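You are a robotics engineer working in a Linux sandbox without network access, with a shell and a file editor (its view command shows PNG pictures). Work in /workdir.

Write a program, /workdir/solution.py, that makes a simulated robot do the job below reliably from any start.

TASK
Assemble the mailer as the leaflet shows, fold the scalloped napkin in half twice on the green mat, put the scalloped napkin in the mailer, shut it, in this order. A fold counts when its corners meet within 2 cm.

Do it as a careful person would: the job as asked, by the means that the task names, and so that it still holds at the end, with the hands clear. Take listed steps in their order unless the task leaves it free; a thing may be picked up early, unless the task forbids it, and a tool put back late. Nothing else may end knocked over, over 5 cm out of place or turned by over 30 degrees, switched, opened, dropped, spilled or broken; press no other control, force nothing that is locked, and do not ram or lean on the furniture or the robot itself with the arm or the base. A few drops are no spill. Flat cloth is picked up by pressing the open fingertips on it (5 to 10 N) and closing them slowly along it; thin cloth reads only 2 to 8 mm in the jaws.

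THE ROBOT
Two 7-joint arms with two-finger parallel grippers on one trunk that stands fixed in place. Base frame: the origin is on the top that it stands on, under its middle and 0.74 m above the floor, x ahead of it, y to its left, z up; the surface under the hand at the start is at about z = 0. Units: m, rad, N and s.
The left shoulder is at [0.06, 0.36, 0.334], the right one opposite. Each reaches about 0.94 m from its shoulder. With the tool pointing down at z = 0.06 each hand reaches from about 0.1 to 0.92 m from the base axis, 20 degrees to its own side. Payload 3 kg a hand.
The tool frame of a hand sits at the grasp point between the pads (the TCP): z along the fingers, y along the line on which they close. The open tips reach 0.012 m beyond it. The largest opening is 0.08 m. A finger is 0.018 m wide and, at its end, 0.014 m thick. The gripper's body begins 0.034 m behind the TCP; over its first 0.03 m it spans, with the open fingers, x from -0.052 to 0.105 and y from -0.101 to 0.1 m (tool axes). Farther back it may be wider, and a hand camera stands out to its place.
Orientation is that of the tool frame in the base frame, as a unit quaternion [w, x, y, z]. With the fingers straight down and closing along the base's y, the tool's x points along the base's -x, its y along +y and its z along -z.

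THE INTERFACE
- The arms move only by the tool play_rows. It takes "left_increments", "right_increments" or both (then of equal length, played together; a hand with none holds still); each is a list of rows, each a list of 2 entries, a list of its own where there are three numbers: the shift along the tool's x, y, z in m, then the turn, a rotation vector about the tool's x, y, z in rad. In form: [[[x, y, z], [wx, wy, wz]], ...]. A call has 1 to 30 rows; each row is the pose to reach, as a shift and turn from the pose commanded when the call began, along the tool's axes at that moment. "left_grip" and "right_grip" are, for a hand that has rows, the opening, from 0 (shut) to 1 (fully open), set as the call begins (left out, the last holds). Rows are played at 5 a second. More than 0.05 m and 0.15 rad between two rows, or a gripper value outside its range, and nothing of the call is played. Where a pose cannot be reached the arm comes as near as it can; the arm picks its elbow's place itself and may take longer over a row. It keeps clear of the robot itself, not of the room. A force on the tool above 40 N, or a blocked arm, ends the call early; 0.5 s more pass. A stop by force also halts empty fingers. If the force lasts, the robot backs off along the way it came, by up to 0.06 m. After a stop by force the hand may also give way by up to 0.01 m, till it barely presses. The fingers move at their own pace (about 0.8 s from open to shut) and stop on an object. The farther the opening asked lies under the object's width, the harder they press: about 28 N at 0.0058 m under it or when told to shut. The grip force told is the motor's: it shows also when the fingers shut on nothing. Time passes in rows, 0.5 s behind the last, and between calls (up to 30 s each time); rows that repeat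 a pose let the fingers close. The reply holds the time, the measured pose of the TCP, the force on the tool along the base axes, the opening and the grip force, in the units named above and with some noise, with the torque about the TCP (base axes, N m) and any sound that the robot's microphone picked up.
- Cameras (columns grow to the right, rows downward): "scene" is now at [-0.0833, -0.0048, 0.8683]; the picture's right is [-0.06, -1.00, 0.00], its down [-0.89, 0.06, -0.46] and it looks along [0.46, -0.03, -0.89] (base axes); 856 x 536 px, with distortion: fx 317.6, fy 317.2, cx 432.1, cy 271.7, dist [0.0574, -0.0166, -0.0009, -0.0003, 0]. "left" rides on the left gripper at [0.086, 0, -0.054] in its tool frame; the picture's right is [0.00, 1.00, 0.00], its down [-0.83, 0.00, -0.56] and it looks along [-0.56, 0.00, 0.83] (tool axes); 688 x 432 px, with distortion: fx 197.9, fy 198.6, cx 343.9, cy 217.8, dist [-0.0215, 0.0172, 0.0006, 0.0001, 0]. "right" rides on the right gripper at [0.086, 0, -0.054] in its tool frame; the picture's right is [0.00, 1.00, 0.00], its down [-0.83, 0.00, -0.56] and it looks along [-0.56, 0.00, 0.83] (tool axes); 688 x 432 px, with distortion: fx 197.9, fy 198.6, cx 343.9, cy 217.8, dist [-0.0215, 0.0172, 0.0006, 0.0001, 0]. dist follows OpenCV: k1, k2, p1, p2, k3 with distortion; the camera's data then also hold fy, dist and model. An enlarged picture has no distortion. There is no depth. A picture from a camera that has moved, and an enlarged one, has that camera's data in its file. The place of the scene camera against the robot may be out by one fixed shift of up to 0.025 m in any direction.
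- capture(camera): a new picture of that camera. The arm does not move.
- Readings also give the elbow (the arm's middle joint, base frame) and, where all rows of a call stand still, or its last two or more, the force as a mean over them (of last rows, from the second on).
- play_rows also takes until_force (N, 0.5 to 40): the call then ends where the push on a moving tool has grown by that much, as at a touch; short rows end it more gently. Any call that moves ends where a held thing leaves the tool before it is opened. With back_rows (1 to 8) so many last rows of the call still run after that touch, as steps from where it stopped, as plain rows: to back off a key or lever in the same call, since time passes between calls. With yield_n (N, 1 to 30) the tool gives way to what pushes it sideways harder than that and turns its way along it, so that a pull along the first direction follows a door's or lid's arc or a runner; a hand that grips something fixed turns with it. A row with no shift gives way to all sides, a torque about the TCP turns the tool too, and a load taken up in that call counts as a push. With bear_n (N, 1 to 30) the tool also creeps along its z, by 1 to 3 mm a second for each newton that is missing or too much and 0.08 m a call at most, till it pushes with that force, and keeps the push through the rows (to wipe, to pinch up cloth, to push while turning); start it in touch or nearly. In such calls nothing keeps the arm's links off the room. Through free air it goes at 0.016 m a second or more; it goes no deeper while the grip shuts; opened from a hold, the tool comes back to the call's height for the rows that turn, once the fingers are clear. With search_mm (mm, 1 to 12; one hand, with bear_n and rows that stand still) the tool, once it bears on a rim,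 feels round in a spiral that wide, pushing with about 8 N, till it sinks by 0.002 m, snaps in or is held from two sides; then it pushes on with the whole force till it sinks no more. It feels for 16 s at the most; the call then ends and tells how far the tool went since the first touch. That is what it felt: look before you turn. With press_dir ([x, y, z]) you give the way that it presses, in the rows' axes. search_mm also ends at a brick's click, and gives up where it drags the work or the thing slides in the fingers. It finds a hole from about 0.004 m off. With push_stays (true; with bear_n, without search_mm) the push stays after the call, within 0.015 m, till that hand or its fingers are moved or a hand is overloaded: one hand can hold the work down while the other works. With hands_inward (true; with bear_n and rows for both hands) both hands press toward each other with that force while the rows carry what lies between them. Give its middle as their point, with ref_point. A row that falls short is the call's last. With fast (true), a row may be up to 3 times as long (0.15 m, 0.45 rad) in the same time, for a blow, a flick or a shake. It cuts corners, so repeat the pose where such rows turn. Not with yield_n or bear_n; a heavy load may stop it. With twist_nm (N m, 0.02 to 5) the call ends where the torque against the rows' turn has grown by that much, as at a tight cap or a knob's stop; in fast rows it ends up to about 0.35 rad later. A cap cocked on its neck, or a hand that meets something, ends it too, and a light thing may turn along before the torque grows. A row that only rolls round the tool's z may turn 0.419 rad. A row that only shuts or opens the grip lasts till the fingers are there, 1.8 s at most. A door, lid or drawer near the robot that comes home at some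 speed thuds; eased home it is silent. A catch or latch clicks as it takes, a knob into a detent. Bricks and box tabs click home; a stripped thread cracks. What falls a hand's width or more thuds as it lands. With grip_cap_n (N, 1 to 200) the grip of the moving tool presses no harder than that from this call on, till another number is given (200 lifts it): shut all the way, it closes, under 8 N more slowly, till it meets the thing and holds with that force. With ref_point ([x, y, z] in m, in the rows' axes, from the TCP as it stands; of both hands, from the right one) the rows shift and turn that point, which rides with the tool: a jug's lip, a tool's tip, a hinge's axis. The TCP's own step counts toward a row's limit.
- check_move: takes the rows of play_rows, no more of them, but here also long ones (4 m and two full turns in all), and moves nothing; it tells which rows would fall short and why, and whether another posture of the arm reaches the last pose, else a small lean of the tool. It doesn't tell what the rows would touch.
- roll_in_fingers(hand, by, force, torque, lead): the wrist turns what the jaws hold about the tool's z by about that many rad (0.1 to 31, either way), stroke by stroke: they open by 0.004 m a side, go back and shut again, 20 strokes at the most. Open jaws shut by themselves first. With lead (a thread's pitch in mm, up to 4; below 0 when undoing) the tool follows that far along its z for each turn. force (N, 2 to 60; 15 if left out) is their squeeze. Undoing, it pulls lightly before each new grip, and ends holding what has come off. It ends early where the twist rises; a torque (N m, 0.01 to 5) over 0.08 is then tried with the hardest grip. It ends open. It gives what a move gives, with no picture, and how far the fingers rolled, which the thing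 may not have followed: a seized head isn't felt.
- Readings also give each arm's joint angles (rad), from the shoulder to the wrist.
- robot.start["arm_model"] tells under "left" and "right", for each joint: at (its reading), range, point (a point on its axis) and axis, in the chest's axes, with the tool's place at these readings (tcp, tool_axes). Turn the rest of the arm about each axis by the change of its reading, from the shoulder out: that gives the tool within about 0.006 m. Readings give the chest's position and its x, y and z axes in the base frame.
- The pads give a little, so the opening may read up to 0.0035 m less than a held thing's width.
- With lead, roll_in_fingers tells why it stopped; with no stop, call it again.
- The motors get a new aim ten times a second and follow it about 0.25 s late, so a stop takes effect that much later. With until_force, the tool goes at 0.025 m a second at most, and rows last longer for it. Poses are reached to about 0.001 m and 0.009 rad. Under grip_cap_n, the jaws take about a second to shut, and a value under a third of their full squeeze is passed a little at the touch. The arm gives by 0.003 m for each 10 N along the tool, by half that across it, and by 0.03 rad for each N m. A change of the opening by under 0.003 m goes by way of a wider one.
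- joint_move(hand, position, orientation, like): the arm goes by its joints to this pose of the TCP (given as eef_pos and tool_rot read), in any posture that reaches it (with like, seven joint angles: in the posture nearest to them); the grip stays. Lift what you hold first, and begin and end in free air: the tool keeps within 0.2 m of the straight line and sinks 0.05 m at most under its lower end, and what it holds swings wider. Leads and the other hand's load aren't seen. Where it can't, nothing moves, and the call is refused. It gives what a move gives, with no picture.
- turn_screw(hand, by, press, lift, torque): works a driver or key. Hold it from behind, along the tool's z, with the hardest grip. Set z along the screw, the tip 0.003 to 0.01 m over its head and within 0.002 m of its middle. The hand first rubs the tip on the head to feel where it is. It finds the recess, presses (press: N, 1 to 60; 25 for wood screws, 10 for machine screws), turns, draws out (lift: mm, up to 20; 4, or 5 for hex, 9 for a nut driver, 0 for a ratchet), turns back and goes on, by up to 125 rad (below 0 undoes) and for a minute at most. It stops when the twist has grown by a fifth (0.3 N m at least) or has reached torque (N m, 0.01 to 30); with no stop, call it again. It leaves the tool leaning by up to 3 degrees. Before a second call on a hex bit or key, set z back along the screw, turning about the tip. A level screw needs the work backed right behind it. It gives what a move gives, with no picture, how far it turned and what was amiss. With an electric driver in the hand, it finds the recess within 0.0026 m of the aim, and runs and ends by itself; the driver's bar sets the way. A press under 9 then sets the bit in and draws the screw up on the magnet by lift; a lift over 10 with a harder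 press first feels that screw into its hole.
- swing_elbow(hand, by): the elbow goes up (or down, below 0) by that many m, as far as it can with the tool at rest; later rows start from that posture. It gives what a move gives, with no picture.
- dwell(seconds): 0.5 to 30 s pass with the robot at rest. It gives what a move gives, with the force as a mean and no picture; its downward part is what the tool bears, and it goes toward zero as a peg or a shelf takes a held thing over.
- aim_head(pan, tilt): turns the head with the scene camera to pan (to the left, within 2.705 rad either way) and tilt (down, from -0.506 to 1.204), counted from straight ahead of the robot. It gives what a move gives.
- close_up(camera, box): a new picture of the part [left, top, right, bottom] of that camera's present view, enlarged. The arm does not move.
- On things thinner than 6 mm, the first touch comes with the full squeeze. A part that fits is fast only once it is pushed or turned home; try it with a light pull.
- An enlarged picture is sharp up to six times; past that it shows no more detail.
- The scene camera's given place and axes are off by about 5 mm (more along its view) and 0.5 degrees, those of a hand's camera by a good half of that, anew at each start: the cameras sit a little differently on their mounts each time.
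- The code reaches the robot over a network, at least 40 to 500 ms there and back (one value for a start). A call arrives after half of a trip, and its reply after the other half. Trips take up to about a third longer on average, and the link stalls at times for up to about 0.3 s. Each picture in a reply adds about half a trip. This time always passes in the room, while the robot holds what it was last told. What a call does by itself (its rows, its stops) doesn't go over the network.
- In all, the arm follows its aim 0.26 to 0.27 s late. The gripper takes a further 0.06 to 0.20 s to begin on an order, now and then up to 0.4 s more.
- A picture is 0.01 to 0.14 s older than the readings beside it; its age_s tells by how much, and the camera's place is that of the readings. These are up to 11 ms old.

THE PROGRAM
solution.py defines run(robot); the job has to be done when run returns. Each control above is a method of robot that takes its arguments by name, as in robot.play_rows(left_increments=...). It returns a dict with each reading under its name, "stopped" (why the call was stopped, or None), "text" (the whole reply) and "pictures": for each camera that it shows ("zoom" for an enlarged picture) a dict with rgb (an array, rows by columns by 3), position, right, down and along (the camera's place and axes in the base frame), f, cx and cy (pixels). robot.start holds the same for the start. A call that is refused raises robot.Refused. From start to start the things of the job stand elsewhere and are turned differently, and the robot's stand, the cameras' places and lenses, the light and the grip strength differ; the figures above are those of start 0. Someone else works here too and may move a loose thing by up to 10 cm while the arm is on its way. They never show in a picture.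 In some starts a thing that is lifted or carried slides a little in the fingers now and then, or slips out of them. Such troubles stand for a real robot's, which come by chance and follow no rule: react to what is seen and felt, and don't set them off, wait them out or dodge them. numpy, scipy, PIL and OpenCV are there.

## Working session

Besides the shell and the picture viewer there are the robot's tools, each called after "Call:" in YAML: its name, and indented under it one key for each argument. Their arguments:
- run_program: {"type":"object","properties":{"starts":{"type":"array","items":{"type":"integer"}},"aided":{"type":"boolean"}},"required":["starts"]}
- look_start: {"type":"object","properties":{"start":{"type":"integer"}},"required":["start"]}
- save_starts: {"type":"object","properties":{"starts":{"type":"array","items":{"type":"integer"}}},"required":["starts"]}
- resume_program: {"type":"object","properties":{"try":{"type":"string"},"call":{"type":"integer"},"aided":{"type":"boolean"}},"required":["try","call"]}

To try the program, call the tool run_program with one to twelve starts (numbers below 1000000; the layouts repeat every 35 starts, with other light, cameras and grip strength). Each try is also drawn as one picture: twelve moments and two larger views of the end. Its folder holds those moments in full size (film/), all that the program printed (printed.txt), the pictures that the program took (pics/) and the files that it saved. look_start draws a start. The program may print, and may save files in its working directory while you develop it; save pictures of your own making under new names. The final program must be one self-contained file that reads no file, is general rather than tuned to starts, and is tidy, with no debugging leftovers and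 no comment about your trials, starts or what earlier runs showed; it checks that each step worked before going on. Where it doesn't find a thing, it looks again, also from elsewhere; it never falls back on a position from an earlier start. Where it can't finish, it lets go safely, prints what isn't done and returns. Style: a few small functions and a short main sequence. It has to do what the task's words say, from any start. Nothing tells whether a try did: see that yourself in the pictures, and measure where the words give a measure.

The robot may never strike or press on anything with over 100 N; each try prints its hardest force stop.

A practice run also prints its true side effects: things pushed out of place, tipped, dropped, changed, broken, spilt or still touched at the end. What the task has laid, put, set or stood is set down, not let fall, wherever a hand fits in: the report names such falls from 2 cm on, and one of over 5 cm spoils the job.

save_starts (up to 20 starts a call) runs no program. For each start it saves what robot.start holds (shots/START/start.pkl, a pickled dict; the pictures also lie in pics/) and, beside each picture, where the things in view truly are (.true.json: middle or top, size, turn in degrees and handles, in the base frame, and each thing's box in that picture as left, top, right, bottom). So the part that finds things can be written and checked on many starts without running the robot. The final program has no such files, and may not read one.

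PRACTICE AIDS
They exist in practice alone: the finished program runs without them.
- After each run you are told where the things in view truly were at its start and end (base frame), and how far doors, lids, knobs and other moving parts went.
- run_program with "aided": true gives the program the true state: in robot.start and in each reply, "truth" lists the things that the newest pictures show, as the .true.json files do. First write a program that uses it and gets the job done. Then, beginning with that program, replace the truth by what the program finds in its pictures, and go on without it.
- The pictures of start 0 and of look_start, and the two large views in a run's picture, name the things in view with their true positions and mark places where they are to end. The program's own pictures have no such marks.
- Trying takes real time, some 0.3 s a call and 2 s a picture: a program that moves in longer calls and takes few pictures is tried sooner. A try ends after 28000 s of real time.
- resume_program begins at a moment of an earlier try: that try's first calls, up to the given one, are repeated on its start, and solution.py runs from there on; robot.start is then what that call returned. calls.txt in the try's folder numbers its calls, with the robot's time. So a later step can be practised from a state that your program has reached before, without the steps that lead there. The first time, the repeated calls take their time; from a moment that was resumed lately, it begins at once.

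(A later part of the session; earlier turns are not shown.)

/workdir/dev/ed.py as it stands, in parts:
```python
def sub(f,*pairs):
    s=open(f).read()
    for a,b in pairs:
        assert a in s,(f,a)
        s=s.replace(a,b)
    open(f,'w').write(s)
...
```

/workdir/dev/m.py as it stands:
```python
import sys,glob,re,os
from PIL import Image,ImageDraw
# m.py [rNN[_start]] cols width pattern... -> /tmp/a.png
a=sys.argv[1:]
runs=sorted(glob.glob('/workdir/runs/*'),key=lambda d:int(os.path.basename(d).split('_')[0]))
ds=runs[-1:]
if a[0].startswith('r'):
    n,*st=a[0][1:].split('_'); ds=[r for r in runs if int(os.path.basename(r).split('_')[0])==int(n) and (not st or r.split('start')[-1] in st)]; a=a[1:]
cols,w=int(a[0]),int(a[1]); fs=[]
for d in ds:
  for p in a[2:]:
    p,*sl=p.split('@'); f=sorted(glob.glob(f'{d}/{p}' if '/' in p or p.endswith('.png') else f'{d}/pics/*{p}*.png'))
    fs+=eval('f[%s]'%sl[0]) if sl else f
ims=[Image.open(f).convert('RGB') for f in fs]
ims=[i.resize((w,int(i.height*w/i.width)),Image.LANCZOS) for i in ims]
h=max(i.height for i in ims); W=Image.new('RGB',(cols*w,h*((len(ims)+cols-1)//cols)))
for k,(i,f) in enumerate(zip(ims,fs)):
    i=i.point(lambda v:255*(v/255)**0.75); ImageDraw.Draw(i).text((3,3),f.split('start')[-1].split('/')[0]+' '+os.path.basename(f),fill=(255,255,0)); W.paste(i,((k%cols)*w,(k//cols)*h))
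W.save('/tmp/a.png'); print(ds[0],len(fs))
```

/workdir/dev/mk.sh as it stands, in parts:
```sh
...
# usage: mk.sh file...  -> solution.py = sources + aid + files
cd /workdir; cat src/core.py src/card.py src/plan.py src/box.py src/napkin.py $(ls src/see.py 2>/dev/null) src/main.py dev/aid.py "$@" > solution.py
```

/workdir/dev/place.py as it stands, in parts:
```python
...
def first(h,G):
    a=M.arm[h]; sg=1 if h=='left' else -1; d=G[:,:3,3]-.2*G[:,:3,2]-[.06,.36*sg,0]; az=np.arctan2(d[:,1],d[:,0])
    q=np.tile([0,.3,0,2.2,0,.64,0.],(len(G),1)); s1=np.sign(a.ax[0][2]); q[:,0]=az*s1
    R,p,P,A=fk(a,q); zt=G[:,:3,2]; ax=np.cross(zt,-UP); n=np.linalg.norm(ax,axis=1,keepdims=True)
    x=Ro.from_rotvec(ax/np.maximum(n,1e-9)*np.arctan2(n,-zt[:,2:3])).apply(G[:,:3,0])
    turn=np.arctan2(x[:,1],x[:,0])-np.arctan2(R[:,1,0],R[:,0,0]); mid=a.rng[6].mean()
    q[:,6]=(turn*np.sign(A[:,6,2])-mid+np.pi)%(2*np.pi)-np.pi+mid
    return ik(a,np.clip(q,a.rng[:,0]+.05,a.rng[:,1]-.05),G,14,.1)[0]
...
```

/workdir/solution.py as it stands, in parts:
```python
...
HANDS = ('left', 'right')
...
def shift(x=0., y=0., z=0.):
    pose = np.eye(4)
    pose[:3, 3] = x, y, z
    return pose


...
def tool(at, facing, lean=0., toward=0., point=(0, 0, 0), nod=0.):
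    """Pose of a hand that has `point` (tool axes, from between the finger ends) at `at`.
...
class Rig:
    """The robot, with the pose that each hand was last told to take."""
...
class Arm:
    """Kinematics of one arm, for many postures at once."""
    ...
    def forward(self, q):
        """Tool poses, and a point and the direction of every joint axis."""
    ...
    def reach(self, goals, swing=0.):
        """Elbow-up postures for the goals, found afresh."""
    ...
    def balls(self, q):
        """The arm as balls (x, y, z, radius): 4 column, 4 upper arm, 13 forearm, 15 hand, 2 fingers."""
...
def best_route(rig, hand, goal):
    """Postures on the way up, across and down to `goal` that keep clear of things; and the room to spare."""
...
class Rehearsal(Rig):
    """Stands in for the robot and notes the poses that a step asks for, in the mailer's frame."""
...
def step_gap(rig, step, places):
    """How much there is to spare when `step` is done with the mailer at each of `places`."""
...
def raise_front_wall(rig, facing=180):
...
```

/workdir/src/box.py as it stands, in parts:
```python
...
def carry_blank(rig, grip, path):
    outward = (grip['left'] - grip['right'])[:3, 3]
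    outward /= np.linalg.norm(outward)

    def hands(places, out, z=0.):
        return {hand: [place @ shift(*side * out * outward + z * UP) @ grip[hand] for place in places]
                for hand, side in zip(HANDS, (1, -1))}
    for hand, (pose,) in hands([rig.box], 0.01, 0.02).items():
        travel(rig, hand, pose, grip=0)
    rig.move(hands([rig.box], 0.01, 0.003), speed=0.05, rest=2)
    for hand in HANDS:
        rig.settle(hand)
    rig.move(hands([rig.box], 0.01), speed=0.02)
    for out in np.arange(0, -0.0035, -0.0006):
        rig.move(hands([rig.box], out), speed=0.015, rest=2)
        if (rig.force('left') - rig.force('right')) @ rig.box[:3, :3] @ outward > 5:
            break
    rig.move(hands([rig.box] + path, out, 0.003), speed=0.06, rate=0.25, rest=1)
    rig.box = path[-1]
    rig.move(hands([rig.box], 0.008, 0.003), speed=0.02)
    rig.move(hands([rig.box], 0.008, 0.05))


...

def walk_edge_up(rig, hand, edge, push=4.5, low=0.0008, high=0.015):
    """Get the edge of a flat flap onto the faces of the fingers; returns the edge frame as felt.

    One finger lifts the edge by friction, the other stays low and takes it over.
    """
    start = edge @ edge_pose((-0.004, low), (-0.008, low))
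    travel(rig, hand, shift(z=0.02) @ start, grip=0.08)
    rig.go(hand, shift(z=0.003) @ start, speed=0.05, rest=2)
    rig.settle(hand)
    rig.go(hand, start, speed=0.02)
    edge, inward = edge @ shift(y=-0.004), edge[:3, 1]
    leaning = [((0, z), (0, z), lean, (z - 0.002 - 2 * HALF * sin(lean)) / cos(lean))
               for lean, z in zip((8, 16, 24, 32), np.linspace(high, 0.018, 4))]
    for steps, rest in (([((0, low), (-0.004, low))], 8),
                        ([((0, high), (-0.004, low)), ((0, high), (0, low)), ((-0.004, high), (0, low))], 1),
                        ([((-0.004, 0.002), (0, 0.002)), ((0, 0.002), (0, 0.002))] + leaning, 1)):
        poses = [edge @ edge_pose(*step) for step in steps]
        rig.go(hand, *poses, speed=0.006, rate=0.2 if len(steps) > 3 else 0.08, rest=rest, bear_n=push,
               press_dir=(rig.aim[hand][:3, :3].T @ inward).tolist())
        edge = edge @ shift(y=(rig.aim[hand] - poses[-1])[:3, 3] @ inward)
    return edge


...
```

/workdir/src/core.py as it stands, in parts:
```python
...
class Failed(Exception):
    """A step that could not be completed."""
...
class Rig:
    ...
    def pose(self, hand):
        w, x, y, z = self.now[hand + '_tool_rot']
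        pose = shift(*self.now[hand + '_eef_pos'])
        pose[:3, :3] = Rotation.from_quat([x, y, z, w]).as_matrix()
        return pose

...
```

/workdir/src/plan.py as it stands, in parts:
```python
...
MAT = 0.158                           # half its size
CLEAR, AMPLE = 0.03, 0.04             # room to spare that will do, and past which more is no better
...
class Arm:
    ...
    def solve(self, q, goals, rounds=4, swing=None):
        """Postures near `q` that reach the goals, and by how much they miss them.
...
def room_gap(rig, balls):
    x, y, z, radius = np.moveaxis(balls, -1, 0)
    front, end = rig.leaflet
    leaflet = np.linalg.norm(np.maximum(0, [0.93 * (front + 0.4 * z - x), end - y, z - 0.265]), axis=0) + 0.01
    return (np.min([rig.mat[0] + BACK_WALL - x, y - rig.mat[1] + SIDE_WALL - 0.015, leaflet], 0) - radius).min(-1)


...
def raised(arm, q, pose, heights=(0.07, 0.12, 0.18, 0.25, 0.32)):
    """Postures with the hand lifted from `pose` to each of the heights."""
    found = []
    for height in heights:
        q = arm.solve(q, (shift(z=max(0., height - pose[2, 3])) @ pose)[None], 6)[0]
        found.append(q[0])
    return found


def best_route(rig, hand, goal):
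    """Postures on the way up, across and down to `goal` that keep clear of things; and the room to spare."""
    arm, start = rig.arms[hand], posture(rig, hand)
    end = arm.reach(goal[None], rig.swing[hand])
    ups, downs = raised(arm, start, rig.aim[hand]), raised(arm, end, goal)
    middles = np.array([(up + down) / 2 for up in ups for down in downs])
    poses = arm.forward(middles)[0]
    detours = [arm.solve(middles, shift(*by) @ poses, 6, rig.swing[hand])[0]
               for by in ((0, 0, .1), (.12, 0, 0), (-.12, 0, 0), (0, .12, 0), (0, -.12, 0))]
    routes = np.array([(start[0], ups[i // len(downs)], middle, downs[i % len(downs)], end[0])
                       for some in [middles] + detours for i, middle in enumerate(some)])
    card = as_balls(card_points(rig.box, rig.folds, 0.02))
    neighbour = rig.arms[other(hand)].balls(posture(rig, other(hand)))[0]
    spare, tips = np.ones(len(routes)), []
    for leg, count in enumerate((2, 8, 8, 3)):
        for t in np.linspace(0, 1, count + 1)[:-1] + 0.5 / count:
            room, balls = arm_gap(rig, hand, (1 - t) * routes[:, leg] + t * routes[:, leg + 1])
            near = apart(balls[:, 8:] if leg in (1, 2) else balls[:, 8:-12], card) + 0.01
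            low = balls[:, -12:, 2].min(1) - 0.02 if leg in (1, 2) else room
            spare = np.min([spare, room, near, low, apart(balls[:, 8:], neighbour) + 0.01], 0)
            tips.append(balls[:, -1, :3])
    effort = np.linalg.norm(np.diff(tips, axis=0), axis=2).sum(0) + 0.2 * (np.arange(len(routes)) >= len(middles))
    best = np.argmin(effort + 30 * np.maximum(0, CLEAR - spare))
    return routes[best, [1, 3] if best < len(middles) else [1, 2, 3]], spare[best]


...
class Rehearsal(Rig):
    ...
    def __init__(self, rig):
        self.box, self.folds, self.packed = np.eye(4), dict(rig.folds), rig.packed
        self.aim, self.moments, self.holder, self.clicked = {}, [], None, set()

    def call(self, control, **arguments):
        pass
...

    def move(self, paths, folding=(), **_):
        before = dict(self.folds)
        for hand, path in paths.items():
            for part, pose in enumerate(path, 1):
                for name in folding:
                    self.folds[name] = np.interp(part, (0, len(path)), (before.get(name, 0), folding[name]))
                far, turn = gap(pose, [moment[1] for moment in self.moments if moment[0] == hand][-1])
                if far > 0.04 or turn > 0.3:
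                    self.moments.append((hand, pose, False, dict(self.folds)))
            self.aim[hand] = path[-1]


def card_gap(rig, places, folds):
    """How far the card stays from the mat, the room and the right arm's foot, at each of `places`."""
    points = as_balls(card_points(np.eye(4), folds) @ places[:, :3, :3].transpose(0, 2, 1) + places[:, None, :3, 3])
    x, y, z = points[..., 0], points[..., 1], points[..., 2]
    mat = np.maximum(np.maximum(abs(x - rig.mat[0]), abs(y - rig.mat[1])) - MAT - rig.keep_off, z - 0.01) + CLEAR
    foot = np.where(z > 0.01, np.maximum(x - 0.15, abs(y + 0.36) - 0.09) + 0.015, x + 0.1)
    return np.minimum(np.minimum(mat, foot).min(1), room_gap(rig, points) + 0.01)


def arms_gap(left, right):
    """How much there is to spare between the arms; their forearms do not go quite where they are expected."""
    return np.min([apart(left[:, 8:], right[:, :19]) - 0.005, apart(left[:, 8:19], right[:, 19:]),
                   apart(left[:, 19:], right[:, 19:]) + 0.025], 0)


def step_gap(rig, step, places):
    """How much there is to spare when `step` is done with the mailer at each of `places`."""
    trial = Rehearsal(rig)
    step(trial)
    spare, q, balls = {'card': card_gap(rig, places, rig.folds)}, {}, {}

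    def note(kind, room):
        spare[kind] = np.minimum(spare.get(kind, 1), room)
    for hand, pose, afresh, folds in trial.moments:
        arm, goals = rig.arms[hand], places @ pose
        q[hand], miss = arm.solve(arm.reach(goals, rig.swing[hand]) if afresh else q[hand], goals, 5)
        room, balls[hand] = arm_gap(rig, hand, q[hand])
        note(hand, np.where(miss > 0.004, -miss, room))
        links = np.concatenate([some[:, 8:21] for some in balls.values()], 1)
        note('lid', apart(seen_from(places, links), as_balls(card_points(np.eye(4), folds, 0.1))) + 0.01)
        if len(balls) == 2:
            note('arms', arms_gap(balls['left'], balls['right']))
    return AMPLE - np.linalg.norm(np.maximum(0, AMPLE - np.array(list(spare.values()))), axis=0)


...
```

```bash
cd /workdir; ls runs | tail -24 | tr '\n' ' '; ls runs/063_start2*; tail -40 runs/063_start2/log.txt | cut -c1-220; cat dev/mock.py
```

```text
061_start8 061_start9 062_start0 062_start12 062_start13 062_start14 062_start2 062_start20 062_start22 062_start24 062_start33 062_start4 062_start6 062_start8 063_start0 063_start12 063_start13 063_start14 063_start2 063_start22 063_start33 063_start4 063_start6 063_start9 runs/063_start2:
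calls.txt
film
film.png
log.txt
look001.pkl
look002.pkl
look003.pkl
look004.pkl
look005.pkl
look006.pkl
look007.pkl
look008.pkl
look009.pkl
look010.pkl
look011.pkl
pics
printed.txt
solution.py

runs/063_start22:
calls.txt
film
film.png
log.txt
look001.pkl
look002.pkl
look003.pkl
look004.pkl
look005.pkl
look006.pkl
look007.pkl
look008.pkl
look009.pkl
look010.pkl
look011.pkl
look012.pkl
look013.pkl
look014.pkl
look015.pkl
look016.pkl
look017.pkl
pics
printed.txt
solution.py
#59 110s carry_blank:12  er[0.2,1.5,0.2] | el[0.5,-1.4,-0.2]
#60 112s carry_blank:14  L[0,3,-1] w0.0 R[0,-4,0] w0.0 er[0.1,-0.7,0.1] | el[-0.2,0.3,-0.3]
#61 119s carry_blank:17  M=(345,-232,2,112,0) er[-0.9,1.4,0.4] | el[-1.4,-3.5,-0.8]
#62 122s carry_blank:17  er[-0.0,2.1,0.4] | el[-0.1,-1.2,1.0]
#63 123s carry_blank:19  er[0.2,0.7,-1.0] | el[-0.9,-1.5,1.1]
#64 124s carry_blank:20  er[-0.9,0.1,-1.0] | el[-1.3,-1.4,1.3]
   look 7 moved 80mm 78.2deg 
#68 130s approach:11  el[-0.1,-0.0,-0.2]
#69 131s approach:11  el[0.2,0.8,0.8]
   look 8 moved 0mm 0.0deg 
#73 134s carry_blank:8  L[0,1,1] w0.0 el[-0.4,-0.5,-1.1]
#74 140s carry_blank:8  er[-0.2,-0.3,-0.0]
#75 141s carry_blank:8  R[0,0,0] w0.0 er[0.8,2.2,0.8]
#76 143s carry_blank:9  er[-0.0,1.7,-0.6] | el[-0.1,-0.9,-0.7]
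#77 144s carry_blank:12  er[0.1,-0.9,0.4] | el[-0.6,-0.2,0.8]
#78 146s carry_blank:14  er[-0.1,-1.2,0.3] | el[-0.1,1.0,1.5]
#79 148s carry_blank:14  L[-1,3,0] w0.0 R[1,-3,0] w0.0 er[0.3,-1.1,0.2] | el[-0.4,1.9,1.5]
#80 155s carry_blank:17  M=(347,-227,2,114,0) L[-1,-1,0] w0.0 er[-1.0,-1.0,-0.5] | el[0.8,-0.5,2.5]
#81 157s carry_blank:17  er[0.0,-1.9,2.2] | el[-0.1,0.6,1.7]
#82 158s carry_blank:19  er[1.1,-1.5,0.6] | el[1.3,0.9,2.2]
#83 160s carry_blank:20  er[0.1,-1.4,0.3] | el[1.6,2.1,3.7]
   look 9 moved 114mm 65.6deg 
#87 169s approach:11  el[-0.1,0.4,-0.4]
#88 170s approach:11  el[-0.2,-0.9,0.6]
   look 10 moved 0mm 0.0deg 
#92 174s carry_blank:8  L[0,0,0] w0.0 el[0.5,-1.2,-0.4]
#93 179s carry_blank:8  er[-0.1,-0.2,-0.2]
#94 180s carry_blank:8  R[0,0,0] w0.0 er[-0.2,0.9,0.6]
#95 181s carry_blank:9  er[-0.1,1.7,-0.1] | el[-0.6,-1.5,0.4]
#96 182s carry_blank:12  er[-0.1,-0.6,0.7] | el[0.8,0.5,-0.1]
#97 184s carry_blank:14  er[-0.3,-1.1,0.6] | el[0.5,1.4,1.1]
#98 186s carry_blank:14  L[-1,4,0] w0.0 R[1,-3,0] w0.0 er[-0.2,-1.5,0.8] | el[0.5,1.9,0.1]
#99 193s carry_blank:17  M=(348,-231,2,114,0) er[-0.7,-1.8,0.4] | el[0.7,0.9,-0.4]
#100 195s carry_blank:17  er[0.0,-0.6,0.9] | el[2.1,1.5,0.6]
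#101 196s carry_blank:19  er[-0.9,-1.8,0.8] | el[1.5,1.5,-1.1]
#102 197s carry_blank:20  er[-0.1,-0.4,-0.1] | el[0.9,1.5,-1.6]
   look 11 moved 74mm 56.0deg 
#106 203s stand_clear:10  el[-0.0,-0.1,0.1]
#107 204s stand_clear:10  el[-0.1,0.5,0.0]
#108 209s approach:11  er[84.4,-10.2,47.6] | the right forearm leant on something, up to 236 N | hardest press of base, trunk or arm so far: 167 N | stopped (right hand): th
"""Offline robot: follows rows by IK, reports reach and clearances. No contact physics."""
import pickle,json,sys,numpy as np
from scipy.spatial.transform import Rotation as Ro
def rot(a,t):
    K=np.array([[0,-a[2],a[1]],[a[2],0,-a[0]],[-a[1],a[0],0]]); return np.eye(3)+np.sin(t)*K+(1-np.cos(t))*K@K
class Arm:
    pull=0.003
    def __init__(s,m,chest):
        s.at=np.array(m['at']); s.rng=np.array(m['range']); s.pt=np.array(m['point'])+chest; s.ax=np.array(m['axis']); s.ax/=np.linalg.norm(s.ax,axis=1)[:,None]
        s.T0=np.eye(4); s.T0[:3,3]=np.array(m['tcp'])+chest; s.T0[:3,:3]=Ro.from_matrix(np.array(m['tool_axes']).T).as_matrix(); s.q=s.at.copy(); s.inw=-np.sign(s.pt[0][1])*np.sign(s.fk(np.array([0,0,0,1.5,0,1.5,0.]))[2][5][1])
    def fk(s,q):
        R=np.eye(3); t=np.zeros(3); P=[]; A=[]
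        for i in range(7):
            P.append(R@s.pt[i]+t); A.append(R@s.ax[i]); r=rot(s.ax[i],q[i]-s.at[i]); t=t+R@(s.pt[i]-r@s.pt[i]); R=R@r
        T=np.eye(4); T[:3,:3]=R@s.T0[:3,:3]; T[:3,3]=R@s.T0[:3,3]+t
        return T,np.array(P),np.array(A)
    def ik(s,G,n=12):
        q=s.q.copy(); lo,hi=s.rng[:,0]+.02,s.rng[:,1]-.02
        for i in range(n):
            T,P,A=s.fk(q); e=np.r_[G[:3,3]-T[:3,3],0.3*Ro.from_matrix(G[:3,:3]@T[:3,:3].T).as_rotvec()]
            if i>1 and np.linalg.norm(e)<2e-4: break
            J=np.vstack([np.cross(A,T[:3,3]-P).T,0.3*A.T])
            m=np.minimum(q-lo,hi-q); W=np.clip(m/0.3,0.02,1)
            Ji=(J*W).T@np.linalg.inv((J*W)@J.T+1e-4*np.eye(6))
            g=(np.maximum(0,0.5-(q-lo))-np.maximum(0,0.5-(hi-q)))*0.3; g[2]-=s.pull*q[2]
            q=np.clip(q+np.clip(Ji@e+(np.eye(7)-Ji@J)@g*(i<3),-.3,.3),lo,hi)
        s.q=q; T,P,A=s.fk(q)
        return np.linalg.norm(G[:3,3]-T[:3,3])+0.2*Ro.from_matrix(G[:3,:3]@T[:3,:3].T).magnitude()
    def balls(s):
        T,P,A=s.fk(s.q); z=T[:3,2]; p=T[:3,3]; B=[]
        def seg(a,b,r,n): B.extend([[*(a+(b-a)*t),r] for t in np.linspace(0,1,n)])
        seg(P[0]-[0,0,.22],P[0],.085,4); seg(P[1],P[2],.075,4); seg(P[3]-.055*A[3],P[3]+.055*A[3],.065,2); o=.075*s.inw*A[5]; seg(P[5]+o+.15*(P[3]-P[5])/.39,P[5]+o,.05,3); seg(P[3],P[4],.065,6); seg(P[5]-.03*A[5],P[5]+.03*A[5],.06,2); seg(p-.25*z,p-.12*z,.052,4)
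        n=len(B)
        for y in(-.075,-.04,0,.04,.075):
            for x in(-.025,.01): B.append([*(T@[x,y,-.061,1])[:3],.027])
        B.append([*(T@[.085,0,-.068,1])[:3],.022])
        return np.array(B),n
NAMES=['base']*4+['upper']*4+['elbow']*2+['bulge']*3+['fore']*6+['j6']*2+['wrist']*4+['body']*10+['cam']
class Mock:
    class Refused(Exception): pass
    def __init__(s,start,mat=None):
        st=pickle.load(open(f'/workdir/shots/{start}/start.pkl','rb'))
        s.T={t['name']:t for t in json.load(open(f'/workdir/shots/{start}/pics/000_scene.true.json'))['things']}
        s.mat=np.array(s.T['green mat']['top']); s.leaf=np.array(s.T['mailer leaflet']['centre'])
        s.arm={h:Arm(st['arm_model'][h],np.array([0,0,.334])) for h in('left','right')}
        s.cmd={h:a.T0.copy() for h,a in s.arm.items()}; s.w={h:.08 for h in s.arm}; s.t=0; s.worst={}; s.pair={}; s.calls=0; s.trace={}
        s.start=dict(st,**s.reply()); s.start['pictures']=st['pictures']; s.start['truth']=list(s.T.values()); s.extra=None
    def reply(s):
        r={'clock':s.t,'stopped':None,'text':'heard: click','pictures':{}}
        for h,T in s.cmd.items():
            q=Ro.from_matrix(T[:3,:3]).as_quat()
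            r.update({h+'_eef_pos':T[:3,3].tolist(),h+'_tool_rot':[q[3],*q[:3]],h+'_ft_force':[0,0,0],h+'_torque':[0,0,0],h+'_gripper_width':s.w[h],h+'_joint angles':s.arm[h].q.tolist()})
        return r
    def where(s):
        f=sys._getframe(2)
        while f.f_code.co_name in('play','move','go','set_grip','press','call','play_rows','free','swing_to'): f=f.f_back
        return '%s:%d'%(f.f_code.co_name,f.f_lineno-f.f_code.co_firstlineno)
    def log(s,w,kind,v):
        if v<(-.01 if 'reach' in kind else -9 if 'joint' in kind else 0) and getattr(s,'said',0)!=(s.calls,kind):
            s.said=(s.calls,kind); f=sys._getframe(1); st=[]
            while f: st.append(f.f_code.co_name); f=f.f_back
            st=[n for n in st[::-1] if n not in('<module>','g','run','call','play','move','go','play_rows','check','<lambda>','achieve','counted','joint_move','assemble')]
            h='right' if kind[0]=='r' else 'left'; s.trace.setdefault((s.calls,kind),'!%d %s %s %.3f %s q%s'%(s.calls,'>'.join(st),kind,v,s.cmd[h][:3,3].round(2),s.arm[h].q.round(1)))
        if v<s.worst.get((w,kind),9): s.worst[w,kind]=v
    def play_rows(s,**k):
        w=s.where(); base={h:s.cmd[h].copy() for h in s.arm}; n=max(len(k.get(h+'_increments',[])) for h in s.arm); s.calls+=1
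        assert 1<=n<=30
        for i in range(n):
            for h in s.arm:
                rows=k.get(h+'_increments')
                if not rows: continue
                assert len(rows)==n
                D=np.eye(4); D[:3,3]=rows[i][0]; D[:3,:3]=Ro.from_rotvec(rows[i][1]).as_matrix(); G=base[h]@D
                d=np.linalg.inv(s.cmd[h])@G; assert np.linalg.norm(d[:3,3])<=.0501 and Ro.from_matrix(d[:3,:3]).magnitude()<=.1501,(w,d)
                s.cmd[h]=G; a=s.arm[h]; s.log(w,h[0]+' reach',-a.ik(G))
                m=np.minimum(a.q-a.rng[:,0],a.rng[:,1]-a.q); s.log(w,h[0]+' joint%d'%(m.argmin()+1),m.min())
            s.check(w,[h for h in s.arm if k.get(h+'_increments')])
        for h in s.arm:
            if h+'_grip' in k: s.w[h]=max(k[h+'_grip']*.08,.002)
        s.maxbear=max(getattr(s,"maxbear",0),n*("bear_n" in k)); s.t+=n*.2+.9; return s.reply()
    def check(s,w,hands):
        B={h:a.balls() for h,a in s.arm.items()}
        for h,(b,nb) in B.items():
            if h not in hands: continue
            c=b[8:]
            s.log(w,h[0]+' backwall',(s.mat[0]+.38-c[:,0]-c[:,3]).min()); s.log(w,h[0]+' rightwall',(b[:,1]-b[:,3]-s.mat[1]+.83).min()); s.log(w,h[0]+' table',(c[:,2]-c[:,3]).min()+.02)
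            dx=np.maximum(0,(s.leaf[0]-.097+.4*c[:,2]-c[:,0])*.93); dy=np.maximum(0,abs(c[:,1]-s.leaf[1])-.215); dz=np.maximum(0,c[:,2]-.265)
            s.log(w,h[0]+' leaflet',(np.sqrt(dx*dx+dy*dy+dz*dz)-c[:,3]).min())
            s.log(w,h[0]+' pole',(np.hypot(c[:,0]+.05,c[:,1])-c[:,3]-.03).min())
            c=b[19:]; o=b[:5]; s.log(w,h[0]+' self',(np.linalg.norm(c[:,None,:3]-o[None,:,:3],axis=2)-c[:,None,3]-o[None,:,3]).min())
            if s.extra is not None: s.extra(s,w,h,b[8:])
        a,b=B['left'][0],B['right'][0]; D=np.linalg.norm(a[:,None,:3]-b[None,:,:3],axis=2)-a[:,None,3]-b[None,:,3]; i,j=np.unravel_index(D.argmin(),D.shape)
        if D.min()<s.worst.get((w,'arms'),9): s.pair[w]=NAMES[i]+'/'+NAMES[j]
        s.log(w,'arms',D.min())
    def joint_move(s,hand,position,orientation,like):
        a=s.arm[hand]; q0=a.q.copy(); w=s.where(); s.calls+=1
        for t in np.linspace(0,1,15): a.q=q0+t*(np.array(like)-q0); s.check(w,[hand])
        T=np.eye(4); T[:3,3]=position; T[:3,:3]=Ro.from_quat(np.roll(orientation,-1)).as_matrix(); s.cmd[hand]=T; a.ik(T); s.t+=1+abs(a.q-q0).max()/.7; return s.reply()
    def dwell(s,seconds): s.t+=seconds+.4; return s.reply()
    def aim_head(s,**k): return s.reply()
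    def capture(s,camera): s.t+=.6; return dict(s.reply(),pictures={camera:s.start['pictures'][camera]})
    def close_up(s,camera,box): s.t+=.6; return dict(s.reply(),pictures={'zoom':s.start['pictures'][camera]})
    def problems(s):
        lim=lambda k:-.002 if 'reach' in k else .05 if 'joint' in k else .02
        return [(w,k+(' '+s.pair[w] if k=='arms' else ''),round(v,3)) for (w,k),v in s.worst.items() if v<lim(k)]
```

```bash
cd /workdir; tail -3 runs/063_start2/log.txt | cut -c1-400; tail -6 runs/063_start2/calls.txt | cut -c1-400; head -30 runs/063_start2/log.txt | cut -c1-200; cat runs/063_start2/printed.txt | tail -20; ls runs/063_start2/film
```

```text
#106 203s stand_clear:10  el[-0.0,-0.1,0.1]
#107 204s stand_clear:10  el[-0.1,0.5,0.0]
#108 209s approach:11  er[84.4,-10.2,47.6] | the right forearm leant on something, up to 236 N | hardest press of base, trunk or arm so far: 167 N | stopped (right hand): th
103 197.7 s close_up
104 198.2 s capture
105 198.7 s capture
106 203.1 s joint_move
107 204.2 s play_rows
108 208.9 s joint_move
#1 1s run:2  M=(329,-228,2,70,0) el[-1.0,-2.0,1.9]
   look 1 moved 0mm 0.0deg 
#5 7s approach:11  el[0.7,0.4,-0.1]
#6 8s approach:11  el[0.4,0.3,1.9]
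   look 2 moved 0mm 0.0deg 
#10 13s carry_blank:8  L[0,0,0] w0.0 el[1.0,-3.0,-0.6]
#11 15s carry_blank:8  R[0,-1,0] w0.0 er[-0.1,-0.1,-0.1]
#12 18s carry_blank:8  er[0.1,0.3,0.2]
#13 20s carry_blank:8  R[0,0,1] w0.0 er[-1.5,-3.0,-1.3]
#14 22s carry_blank:9  er[-0.1,-2.6,-1.3] | el[1.1,-1.9,-1.2]
#15 23s carry_blank:12  er[-0.4,1.1,0.5] | el[-0.0,0.3,-0.2]
#16 25s carry_blank:14  M=(330,-227,2,70,0) L[1,2,0] w0.0 R[-2,-2,0] w0.0 er[-0.0,1.6,0.4] | el[0.1,2.8,1.3]
#17 26s carry_blank:14  L[1,4,2] w0.0 R[-1,-2,0] w0.0 er[0.3,1.1,1.4] | el[0.5,3.4,0.6]
#18 33s carry_blank:17  M=(336,-224,2,91,0) er[1.1,3.3,2.0] | el[-0.6,2.0,3.3]
#19 37s carry_blank:17  er[0.4,2.1,0.0] | el[-2.4,2.3,3.1]
#20 39s carry_blank:19  er[0.2,2.1,0.4] | el[-2.1,2.5,3.2]
#21 40s carry_blank:20  er[-0.5,3.7,0.9] | el[-1.3,2.9,3.8]
   look 3 moved 49mm 88.7deg 
#25 44s stand_clear:10  er[0.8,3.1,-0.5]
#26 48s stand_clear:10  er[-0.2,0.3,-0.2]
#27 49s stand_clear:10  er[0.1,-0.5,0.0]
#28 50s approach:11  el[-0.1,3.4,2.4]
#29 58s approach:11  el[0.1,-0.4,0.0]
#30 59s approach:11  el[-0.1,1.2,-0.4]
   look 4 moved 0mm 0.1deg 
#34 62s carry_blank:8  L[0,-1,0] w0.0 R[-1,1,1] w0.0 el[0.2,-0.4,-1.0]
#35 66s carry_blank:8  er[-0.1,-0.3,-0.4]
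#36 67s carry_blank:8  R[0,0,0] w0.0 er[-2.7,-0.1,1.1]
#37 69s carry_blank:9  er[-1.9,0.9,-0.4] | el[-0.7,0.1,0.0]
#38 70s carry_blank:12  er[0.5,-0.7,0.5] | el[0.4,0.2,0.3]

FAILED a move was stopped: stopped (right hand): the arm was blocked (forearm on something outside); the commanded pose is now the measured one
stops #108 approach:11
00_0s.png
01_13s.png
02_33s.png
03_44s.png
04_66s.png
05_79s.png
06_98s.png
07_112s.png
08_134s.png
09_155s.png
10_193s.png
11_209s.png
```

View /workdir/runs/063_start2/film.png

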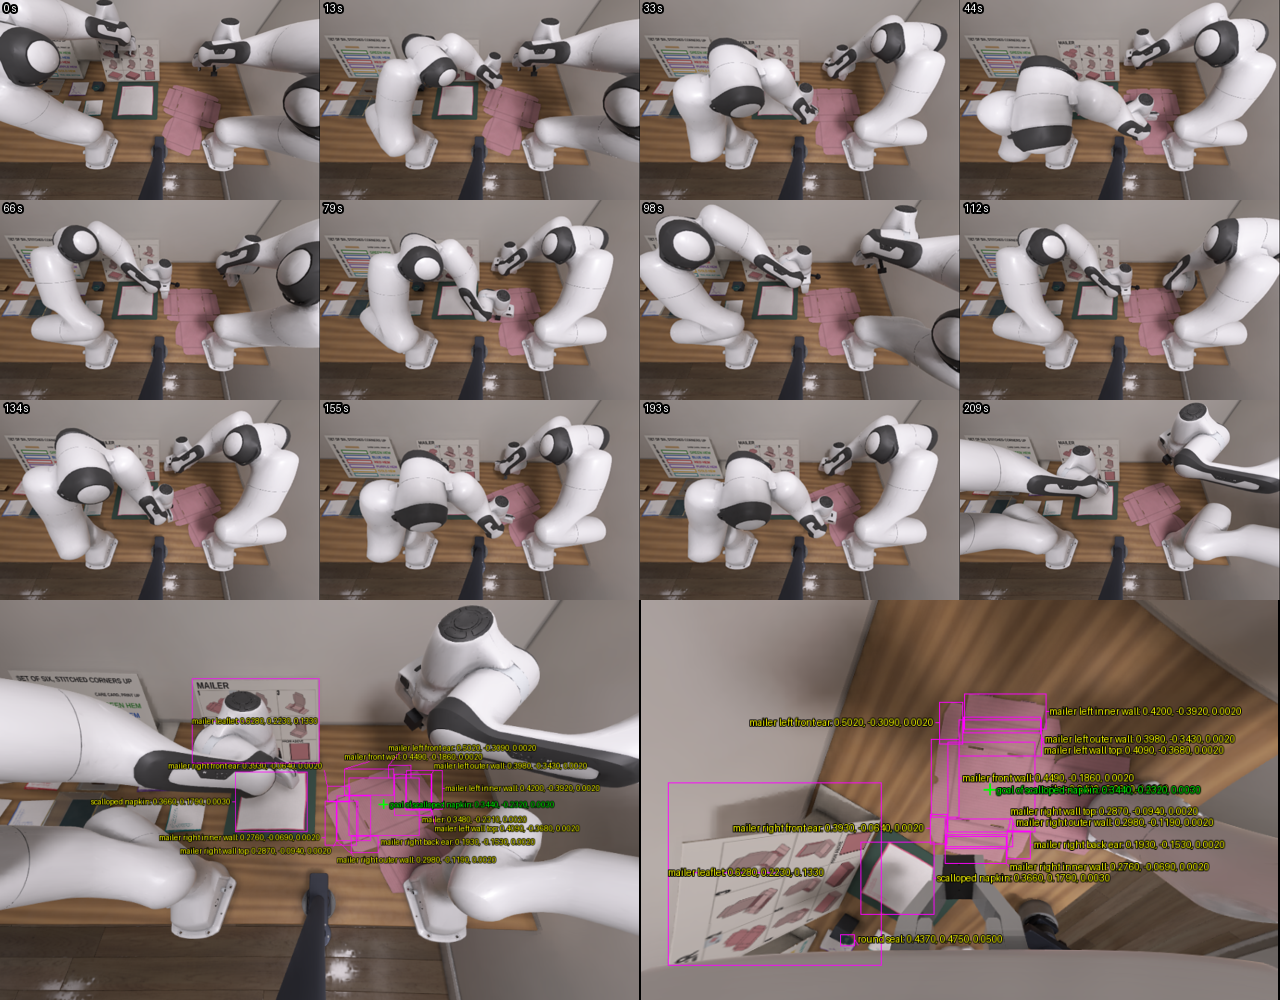

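```bash
cd /workdir; cat > /tmp/q.py <<'E'
import pickle,numpy as np,sys
exec(open('solution.py').read().split('# ---------------------------------------------------------------- dev aids')[0])
np.set_printoptions(precision=3,suppress=True,linewidth=200)
for n in range(2,12):
    d=pickle.load(open('runs/063_start2/look%03d.pkl'%n,'rb')); a=Arm(d['arm'],'right'); q=np.array([d['now']['right_joint angles']])
    b=a.balls(q)[0]; print(n,q[0],d['now']['right_elbow'],'wall gap',(b[8:,1]-b[8:,3]-d['mat'][1]+.83).min().round(3),d['now']['right_eef_pos'])
E
python3 /tmp/q.py; python3 dev/m.py r063_start2 2 640 '*09_155s*' '*11_209s*' 2>&1 | tail -1; ls runs/063_start2/pics | tail -5
```

```text
2 [ 0.087 -0.34   0.106  2.656  0.049  0.824  0.157] [0.0293, -0.357, 0.6598] wall gap 0.177 [0.4511, -0.2836, 0.2517]
3 [-0.021  0.567  0.433  2.114 -0.45   0.552 -2.396] [0.2938, -0.3305, 0.5589] wall gap 0.204 [0.578, -0.1212, 0.0643]
4 [-0.024 -0.565 -0.003  2.674 -0.003  1.033 -0.201] [-0.0415, -0.3588, 0.6436] wall gap 0.172 [0.42, -0.3706, 0.3124]
5 [-0.014  0.592  0.415  2.065 -0.435  0.567 -2.601] [0.2997, -0.3298, 0.554] wall gap 0.204 [0.5937, -0.1243, 0.0633]
6 [-0.03  -0.567  0.002  2.676  0.     1.031 -0.204] [-0.0383, -0.354, 0.6441] wall gap 0.173 [0.4199, -0.3704, 0.3121]
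7 [ 0.026  0.583  0.377  2.073 -0.389  0.555 -2.628] [0.297, -0.3262, 0.5567] wall gap 0.211 [0.5914, -0.1229, 0.0624]
8 [ 0.026  0.583  0.377  2.072 -0.389  0.555 -2.63 ] [0.297, -0.3262, 0.5567] wall gap 0.211 [0.5915, -0.1229, 0.0623]
9 [ 0.113  0.627  0.25   1.948 -0.255  0.6    0.534] [0.3059, -0.3119, 0.542] wall gap 0.222 [0.6351, -0.1414, 0.0637]
10 [ 0.113  0.627  0.25   1.946 -0.255  0.6    0.534] [0.309, -0.312, 0.5421] wall gap 0.222 [0.6352, -0.1413, 0.0637]
11 [ 0.009  0.515  0.248  2.155 -0.253  0.501 -2.519] [0.2828, -0.3368, 0.5717] wall gap 0.194 [0.6016, -0.2077, 0.0633]
ValueError: max() iterable argument is empty
128_zoom.png
129_left.json
129_left.png
130_right.json
130_right.png
```

```bash
cd /workdir; grep -n "carry_blank" runs/062_start2/log.txt | cut -c1-200 | head -30; grep -c . runs/062_start2/log.txt; grep -h "carry_blank:17\|look.*moved" runs/063_start{4,6}/log.txt | cut -c1-160 | head -60
```

```text
21:#33 46s carry_blank:8  L[0,0,0] w0.0 
22:#34 48s carry_blank:8  R[0,0,1] w0.0 
23:#35 50s carry_blank:8  
24:#36 52s carry_blank:8  R[0,1,1] w0.0 
25:#37 54s carry_blank:9  L[-1,0,1] w0.0 
26:#38 56s carry_blank:11  
27:#39 58s carry_blank:11  
28:#40 59s carry_blank:11  L[1,2,0] w0.0 R[-1,-2,1] w0.0 
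29:#41 61s carry_blank:11  L[1,4,1] w0.0 R[-1,-3,1] w0.0 
30:#42 62s carry_blank:14  M=(335,-224,2,79,0) L[1,3,0] w0.0 stopped in row 6 (right hand): the force on the tool passed its limit at 40 N (the reading
31:#43 64s carry_blank:14  M=(335,-225,2,80,0) L[0,6,-1] w0.0 R[-1,-6,0] w0.0 
32:#44 70s carry_blank:14  M=(380,-206,2,145,0) L[-3,3,1] w0.0 R[3,-3,0] w0.0 
33:#45 72s carry_blank:14  M=(389,-200,2,160,0) L[-3,0,1] w0.0 R[3,-1,0] w0.0 
34:#46 74s carry_blank:16  
35:#47 75s carry_blank:17  L[2,0,-1] w0.0 
100
   look 1 moved 0mm 0.0deg 
   look 2 moved 0mm 0.1deg 
#18 27s carry_blank:17  M=(274,-280,2,204,0) er[0.3,-0.2,-0.2] | el[-1.0,1.8,1.9]
   look 3 moved 52mm 0.6deg 
   look 4 moved 0mm 0.0deg 
#37 46s carry_blank:17  M=(322,-303,3,203,1) L[-2,2,1] w0.0 R[1,-3,0] w0.0 er[1.1,-3.2,0.3] | el[0.8,-0.1,-2.8]
   look 5 moved 2mm 0.1deg 
   look 6 moved 0mm 0.0deg 
#54 67s carry_blank:17  M=(344,-332,3,203,1) L[-2,3,1] w0.0 R[2,-4,1] w0.0 er[0.3,-1.8,0.3] | el[-0.1,-0.1,-1.8]
   look 7 moved 1mm 0.0deg 
   look 8 moved 0mm 0.0deg 
#70 86s carry_blank:17  M=(352,-328,3,202,1) L[-1,2,0] w0.0 R[2,-3,0] w0.0 er[-0.5,-1.0,-0.5] | el[-0.5,-0.0,-0.4]
   look 9 moved 0mm 0.3deg 
   look 10 moved 0mm 0.0deg 
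#85 100s carry_blank:17  M=(359,-324,3,201,1) L[-1,5,1] w0.0 R[1,-4,-1] w0.0 er[-1.6,0.1,-0.3] | el[-0.3,1.2,0.1]
   look 11 moved 1mm 0.2deg 
   look 12 moved 0mm 0.0deg 
   look 13 moved 0mm 0.3deg 
   look 14 moved 1mm 0.1deg 
   look 15 moved 1mm 0.1deg 
   look 16 moved 1mm 0.2deg 
   look 17 moved 0mm 0.0deg 
#180 238s carry_blank:17  M=(369,-343,2,200,0) L[0,14,-1] w0.0 er[-1.3,1.1,-0.8] | el[2.6,4.6,-0.6]
   look 18 moved 5mm 0.3deg 
   look 19 moved 0mm 0.0deg 
#195 253s carry_blank:17  M=(390,-340,2,196,0) L[1,17,1] w0.0 er[-1.0,2.3,-0.1] | el[3.6,7.7,-3.5]
   look 20 moved 19mm 3.3deg 
   look 21 moved 0mm 0.0deg 
#211 269s carry_blank:17  M=(392,-336,3,197,1) L[-2,3,0] w0.0 R[0,-4,-1] w0.1 er[0.5,-1.5,0.3] | el[0.3,-0.0,-1.6]
   look 22 moved 1mm 0.3deg 
   look 23 moved 0mm 0.0deg 
#227 286s carry_blank:17  M=(390,-310,3,191,0) L[-1,3,0] w0.0 R[0,-3,0] w0.1 er[0.3,0.9,-1.3] | el[0.1,2.6,-1.7]
   look 24 moved 0mm 0.5deg 
   look 25 moved 0mm 0.1deg 
   look 26 moved 2mm 0.2deg 
   look 27 moved 0mm 0.0deg 
   look 28 moved 1mm 0.1deg 
   look 29 moved 1mm 0.1deg 
   look 30 moved 7mm 0.7deg 
   look 31 moved 1mm 0.0deg 
   look 32 moved 6mm 0.6deg 
   look 33 moved 4mm 1.2deg 
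   look 1 moved 0mm 0.0deg 
   look 2 moved 0mm 0.0deg 
#17 29s carry_blank:17  M=(356,-385,2,156,0) rf=2 lf=2 L[-5,2,0] w0.2 R[3,-1,-1] w0.2 er[1.3,-0.2,0.7] | el[-0.9,-0.4,-0.2]
#18 30s carry_blank:17  M=(364,-383,2,162,0) L[-3,1,-1] w0.2 R[3,-2,0] w0.2 er[1.3,-0.3,-0.3] | el[0.1,-1.3,-0.6]
   look 3 moved 8mm 2.4deg 
   look 4 moved 0mm 0.0deg 
#36 50s carry_blank:17  M=(368,-379,2,165,0) rf=3 lf=3 L[-4,2,1] w0.2 R[4,-1,0] w0.2 er[1.4,-0.5,0.9] | el[-2.0,-0.7,0.8]
   look 5 moved 0mm 0.2deg 
   look 6 moved 0mm 0.0deg 
#52 65s carry_blank:17  M=(372,-376,2,167,0) rf=3 lf=3 L[-5,2,1] w0.2 R[5,-2,0] w0.2 er[1.2,0.5,0.0] | el[-1.1,0.4,-0.1]
   look 7 moved 0mm 0.2deg 
   look 8 moved 0mm 0.0deg 
#76 94s carry_blank:17  M=(376,-373,3,169,1) L[0,3,0] w0.2 R[0,-4,0] w0.2 er[-0.0,-1.7,-0.3] | el[1.5,1.1,0.0]
   look 9 moved 0mm 0.2deg 
   look 10 moved 0mm 0.0deg 
#91 108s carry_blank:17  M=(377,-371,3,171,1) L[1,2,0] w0.2 R[-1,-2,1] w0.2 er[-1.1,-0.3,0.5] | el[-0.3,0.6,0.3]
   look 11 moved 1mm 0.1deg 
   look 12 moved 0mm 0.0deg 
```

```bash
cd /workdir; cat > /tmp/q.py <<'E'
import pickle,numpy as np,sys
exec(open('solution.py').read().split('# ---------------------------------------------------------------- dev aids')[0])
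np.set_printoptions(precision=3,suppress=True,linewidth=200)
d=pickle.load(open('runs/063_start2/look011.pkl','rb'))
class R: start=d['now']
r=Rig(R); r.arms={h:Arm(d['arm'],h) for h in HANDS}; r.mat=d['mat']; l=d['T']['mailer leaflet']['centre']; r.leaflet=(l[0]-.097,l[1]-.215); r.box,r.folds=d['truth'][0],d['guess'][1]
r.now['left_joint angles']=r.arms['left'].reach(tool((.33,.15,.2),150)[None])[0].tolist()
for facing in(180,0):
    t=Rehearsal(r); raise_front_wall(t,facing); first=t.moments[0][1]; goal=r.box@shift(z=.14-first[2,3])@first
    P,sp=best_route(r,'right',goal); print(facing,sp,step_gap(r,lambda g:raise_front_wall(g,facing),r.box[None])); print(P); print(r.arms['right'].forward(P)[0][:,:3,3], r.arms['right'].forward(P)[1][3])
E
python3 /tmp/q.py; cat runs/063_start2/pics/130_right.json | head -c 600; python3 - <<'E'
from PIL import Image
a=Image.open('/workdir/runs/063_start2/film/11_209s.png'); print(a.size); a.save('/tmp/a.png')
E
```

```text
180 -0.1083539422753406 [-0.037]
[[ 0.005  0.501  0.254  2.157 -0.246  0.513 -2.523]
 [ 1.407 -1.425 -0.791  2.847 -0.85   1.566 -0.793]]
[[ 0.602 -0.208  0.07 ]
 [ 0.31  -0.248  0.32 ]] [[ 0.281 -0.338  0.573]
 [ 0.068 -0.67   0.437]]
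0 -0.001999999999999993 [-0.043]
[[ 0.005  0.501  0.254  2.157 -0.246  0.513 -2.523]
 [ 0.872 -0.547 -0.745  3.017 -0.812  0.475  2.057]]
[[ 0.602 -0.208  0.07 ]
 [ 0.367 -0.25   0.179]] [[ 0.281 -0.338  0.573]
 [ 0.03  -0.482  0.636]]
{"position": [0.6866, -0.2237, 0.1172], "right": [-0.1748, -0.9846, -0.0003], "down": [-0.8123, 0.144, 0.5651], "along": [-0.5564, 0.099, -0.825], "f": 197.9, "cx": 343.9, "cy": 217.8, "fy": 198.6, "dist": [-0.0215, 0.0172, 0.0006, 0.0001, 0], "model": "radial", "age_s": 0.025}(640, 400)
```

View /tmp/a.png

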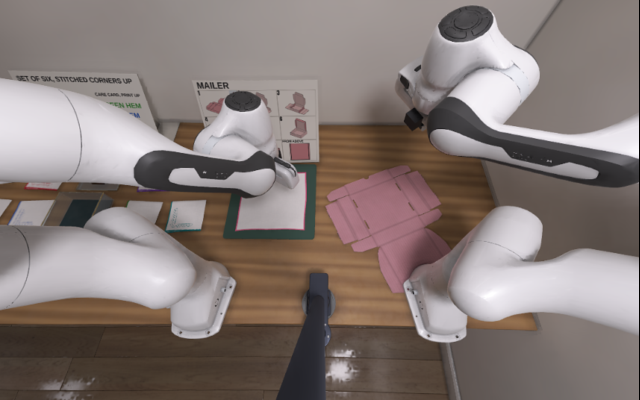

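```bash
cd /workdir; cat dev/ed.py dev/t.py; python3 - <<'E'
import sys; sys.path.insert(0,'dev')
from ed import *
sub('src/box.py',
 ("push=4.5, low=0.0008,","push=6, low=0.0014,"),
 ("rig.move(hands([rig.box] + path, out, 0.003), speed=0.06, rate=0.25, rest=1)","rig.move(hands([rig.box] + path, out), speed=0.05, rate=0.2, rest=1)"),
 ("rig.move(hands([rig.box], 0.008, 0.003), speed=0.02)","rig.move(hands([rig.box], 0.008), speed=0.02)"))
sub('src/plan.py',
 ("""        q = arm.solve(q, (shift(z=max(0., height - pose[2, 3])) @ pose)[None], 6)[0]
""","""        q = arm.solve(q, (shift(z=max(0., height - pose[2, 3])) @ pose)[None], 6)[0]
"""),
 ("""    spare, tips = np.ones(len(routes)), []
""","""    spare, walls, tips = np.ones(len(routes)), np.ones(len(routes)), []
"""),
 ("""            tips.append(balls[:, -1, :3])
""","""            walls = np.minimum(walls, room_gap(rig, balls[:, 8:]) + 0.01 * (leg == 0))
            tips.append(balls[:, -1, :3])
"""),
 ("""    best = np.argmin(effort + 30 * np.maximum(0, CLEAR - spare))
""","""    best = np.argmin(effort + 30 * np.maximum(0, CLEAR - spare) + 100 * np.maximum(0, 0.01 - walls))
    if walls[best] < 0 or spare[best] < -0.04:
        raise Failed('the %s hand has no clear way' % hand)
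"""),
 ("""    mat = np.maximum(np.maximum(abs(x - rig.mat[0]), abs(y - rig.mat[1])) - MAT - rig.keep_off, z - 0.01) + CLEAR
""","""    mat = np.maximum(np.maximum(abs(x - rig.mat[0]), abs(y - rig.mat[1])) - MAT - rig.keep_off, z - 0.01)
    mat = np.minimum(mat + CLEAR, 4 * mat + 0.014)
"""),
 ("""        self.aim, self.moments, self.holder, self.clicked = {}, [], None, set()
""","""        self.aim, self.moments, self.holder, self.clicked = {}, [], None, set()
        self.margin = 0.
"""),
 ("""    def move(self, paths, folding=(), **_):
        before = dict(self.folds)
""","""    def move(self, paths, folding=(), **options):
        before = dict(self.folds)
        if 'bear_n' in options:     # the robot does not steer its elbows in such calls
            self.margin = 0.008
"""),
 ("note('arms', arms_gap(balls['left'], balls['right']))","note('arms', arms_gap(balls['left'], balls['right']) - trial.margin)"))
E
```

```text
def sub(f,*pairs):
    s=open(f).read()
    for a,b in pairs:
        assert a in s,(f,a)
        s=s.replace(a,b)
    open(f,'w').write(s)
def between(f,a,b,new):
    s=open(f).read(); i=s.index(a); j=s.index(b,i) if b else len(s); open(f,'w').write(s[:i]+new+s[j:])
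"""t.py start... : run solution.py on the mock"""
import sys,io,contextlib; sys.path[:0]=['/workdir','/workdir/dev']
import solution,mock
for st in [a for a in sys.argv[1:] if a!='-v']:
    r=mock.Mock(int(st)); solution.MOCK=r
    o=io.StringIO()
    try:
        with contextlib.redirect_stdout(o): solution.run(r)
    finally: print(*[l for l in o.getvalue().split('\n') if l and l[0]!='#' and 'None []' not in l and (l[0]!='=' or '-v' in sys.argv)],sep='\n')
    print(st,r.mat[:2],'%.0fs %d calls'%(r.t,r.calls),r.maxbear); last=None
    for (c,k),v in list(r.trace.items())[:40]:
        key=v.split()[1:4]
        if key!=last: print(v)
        last=key
```

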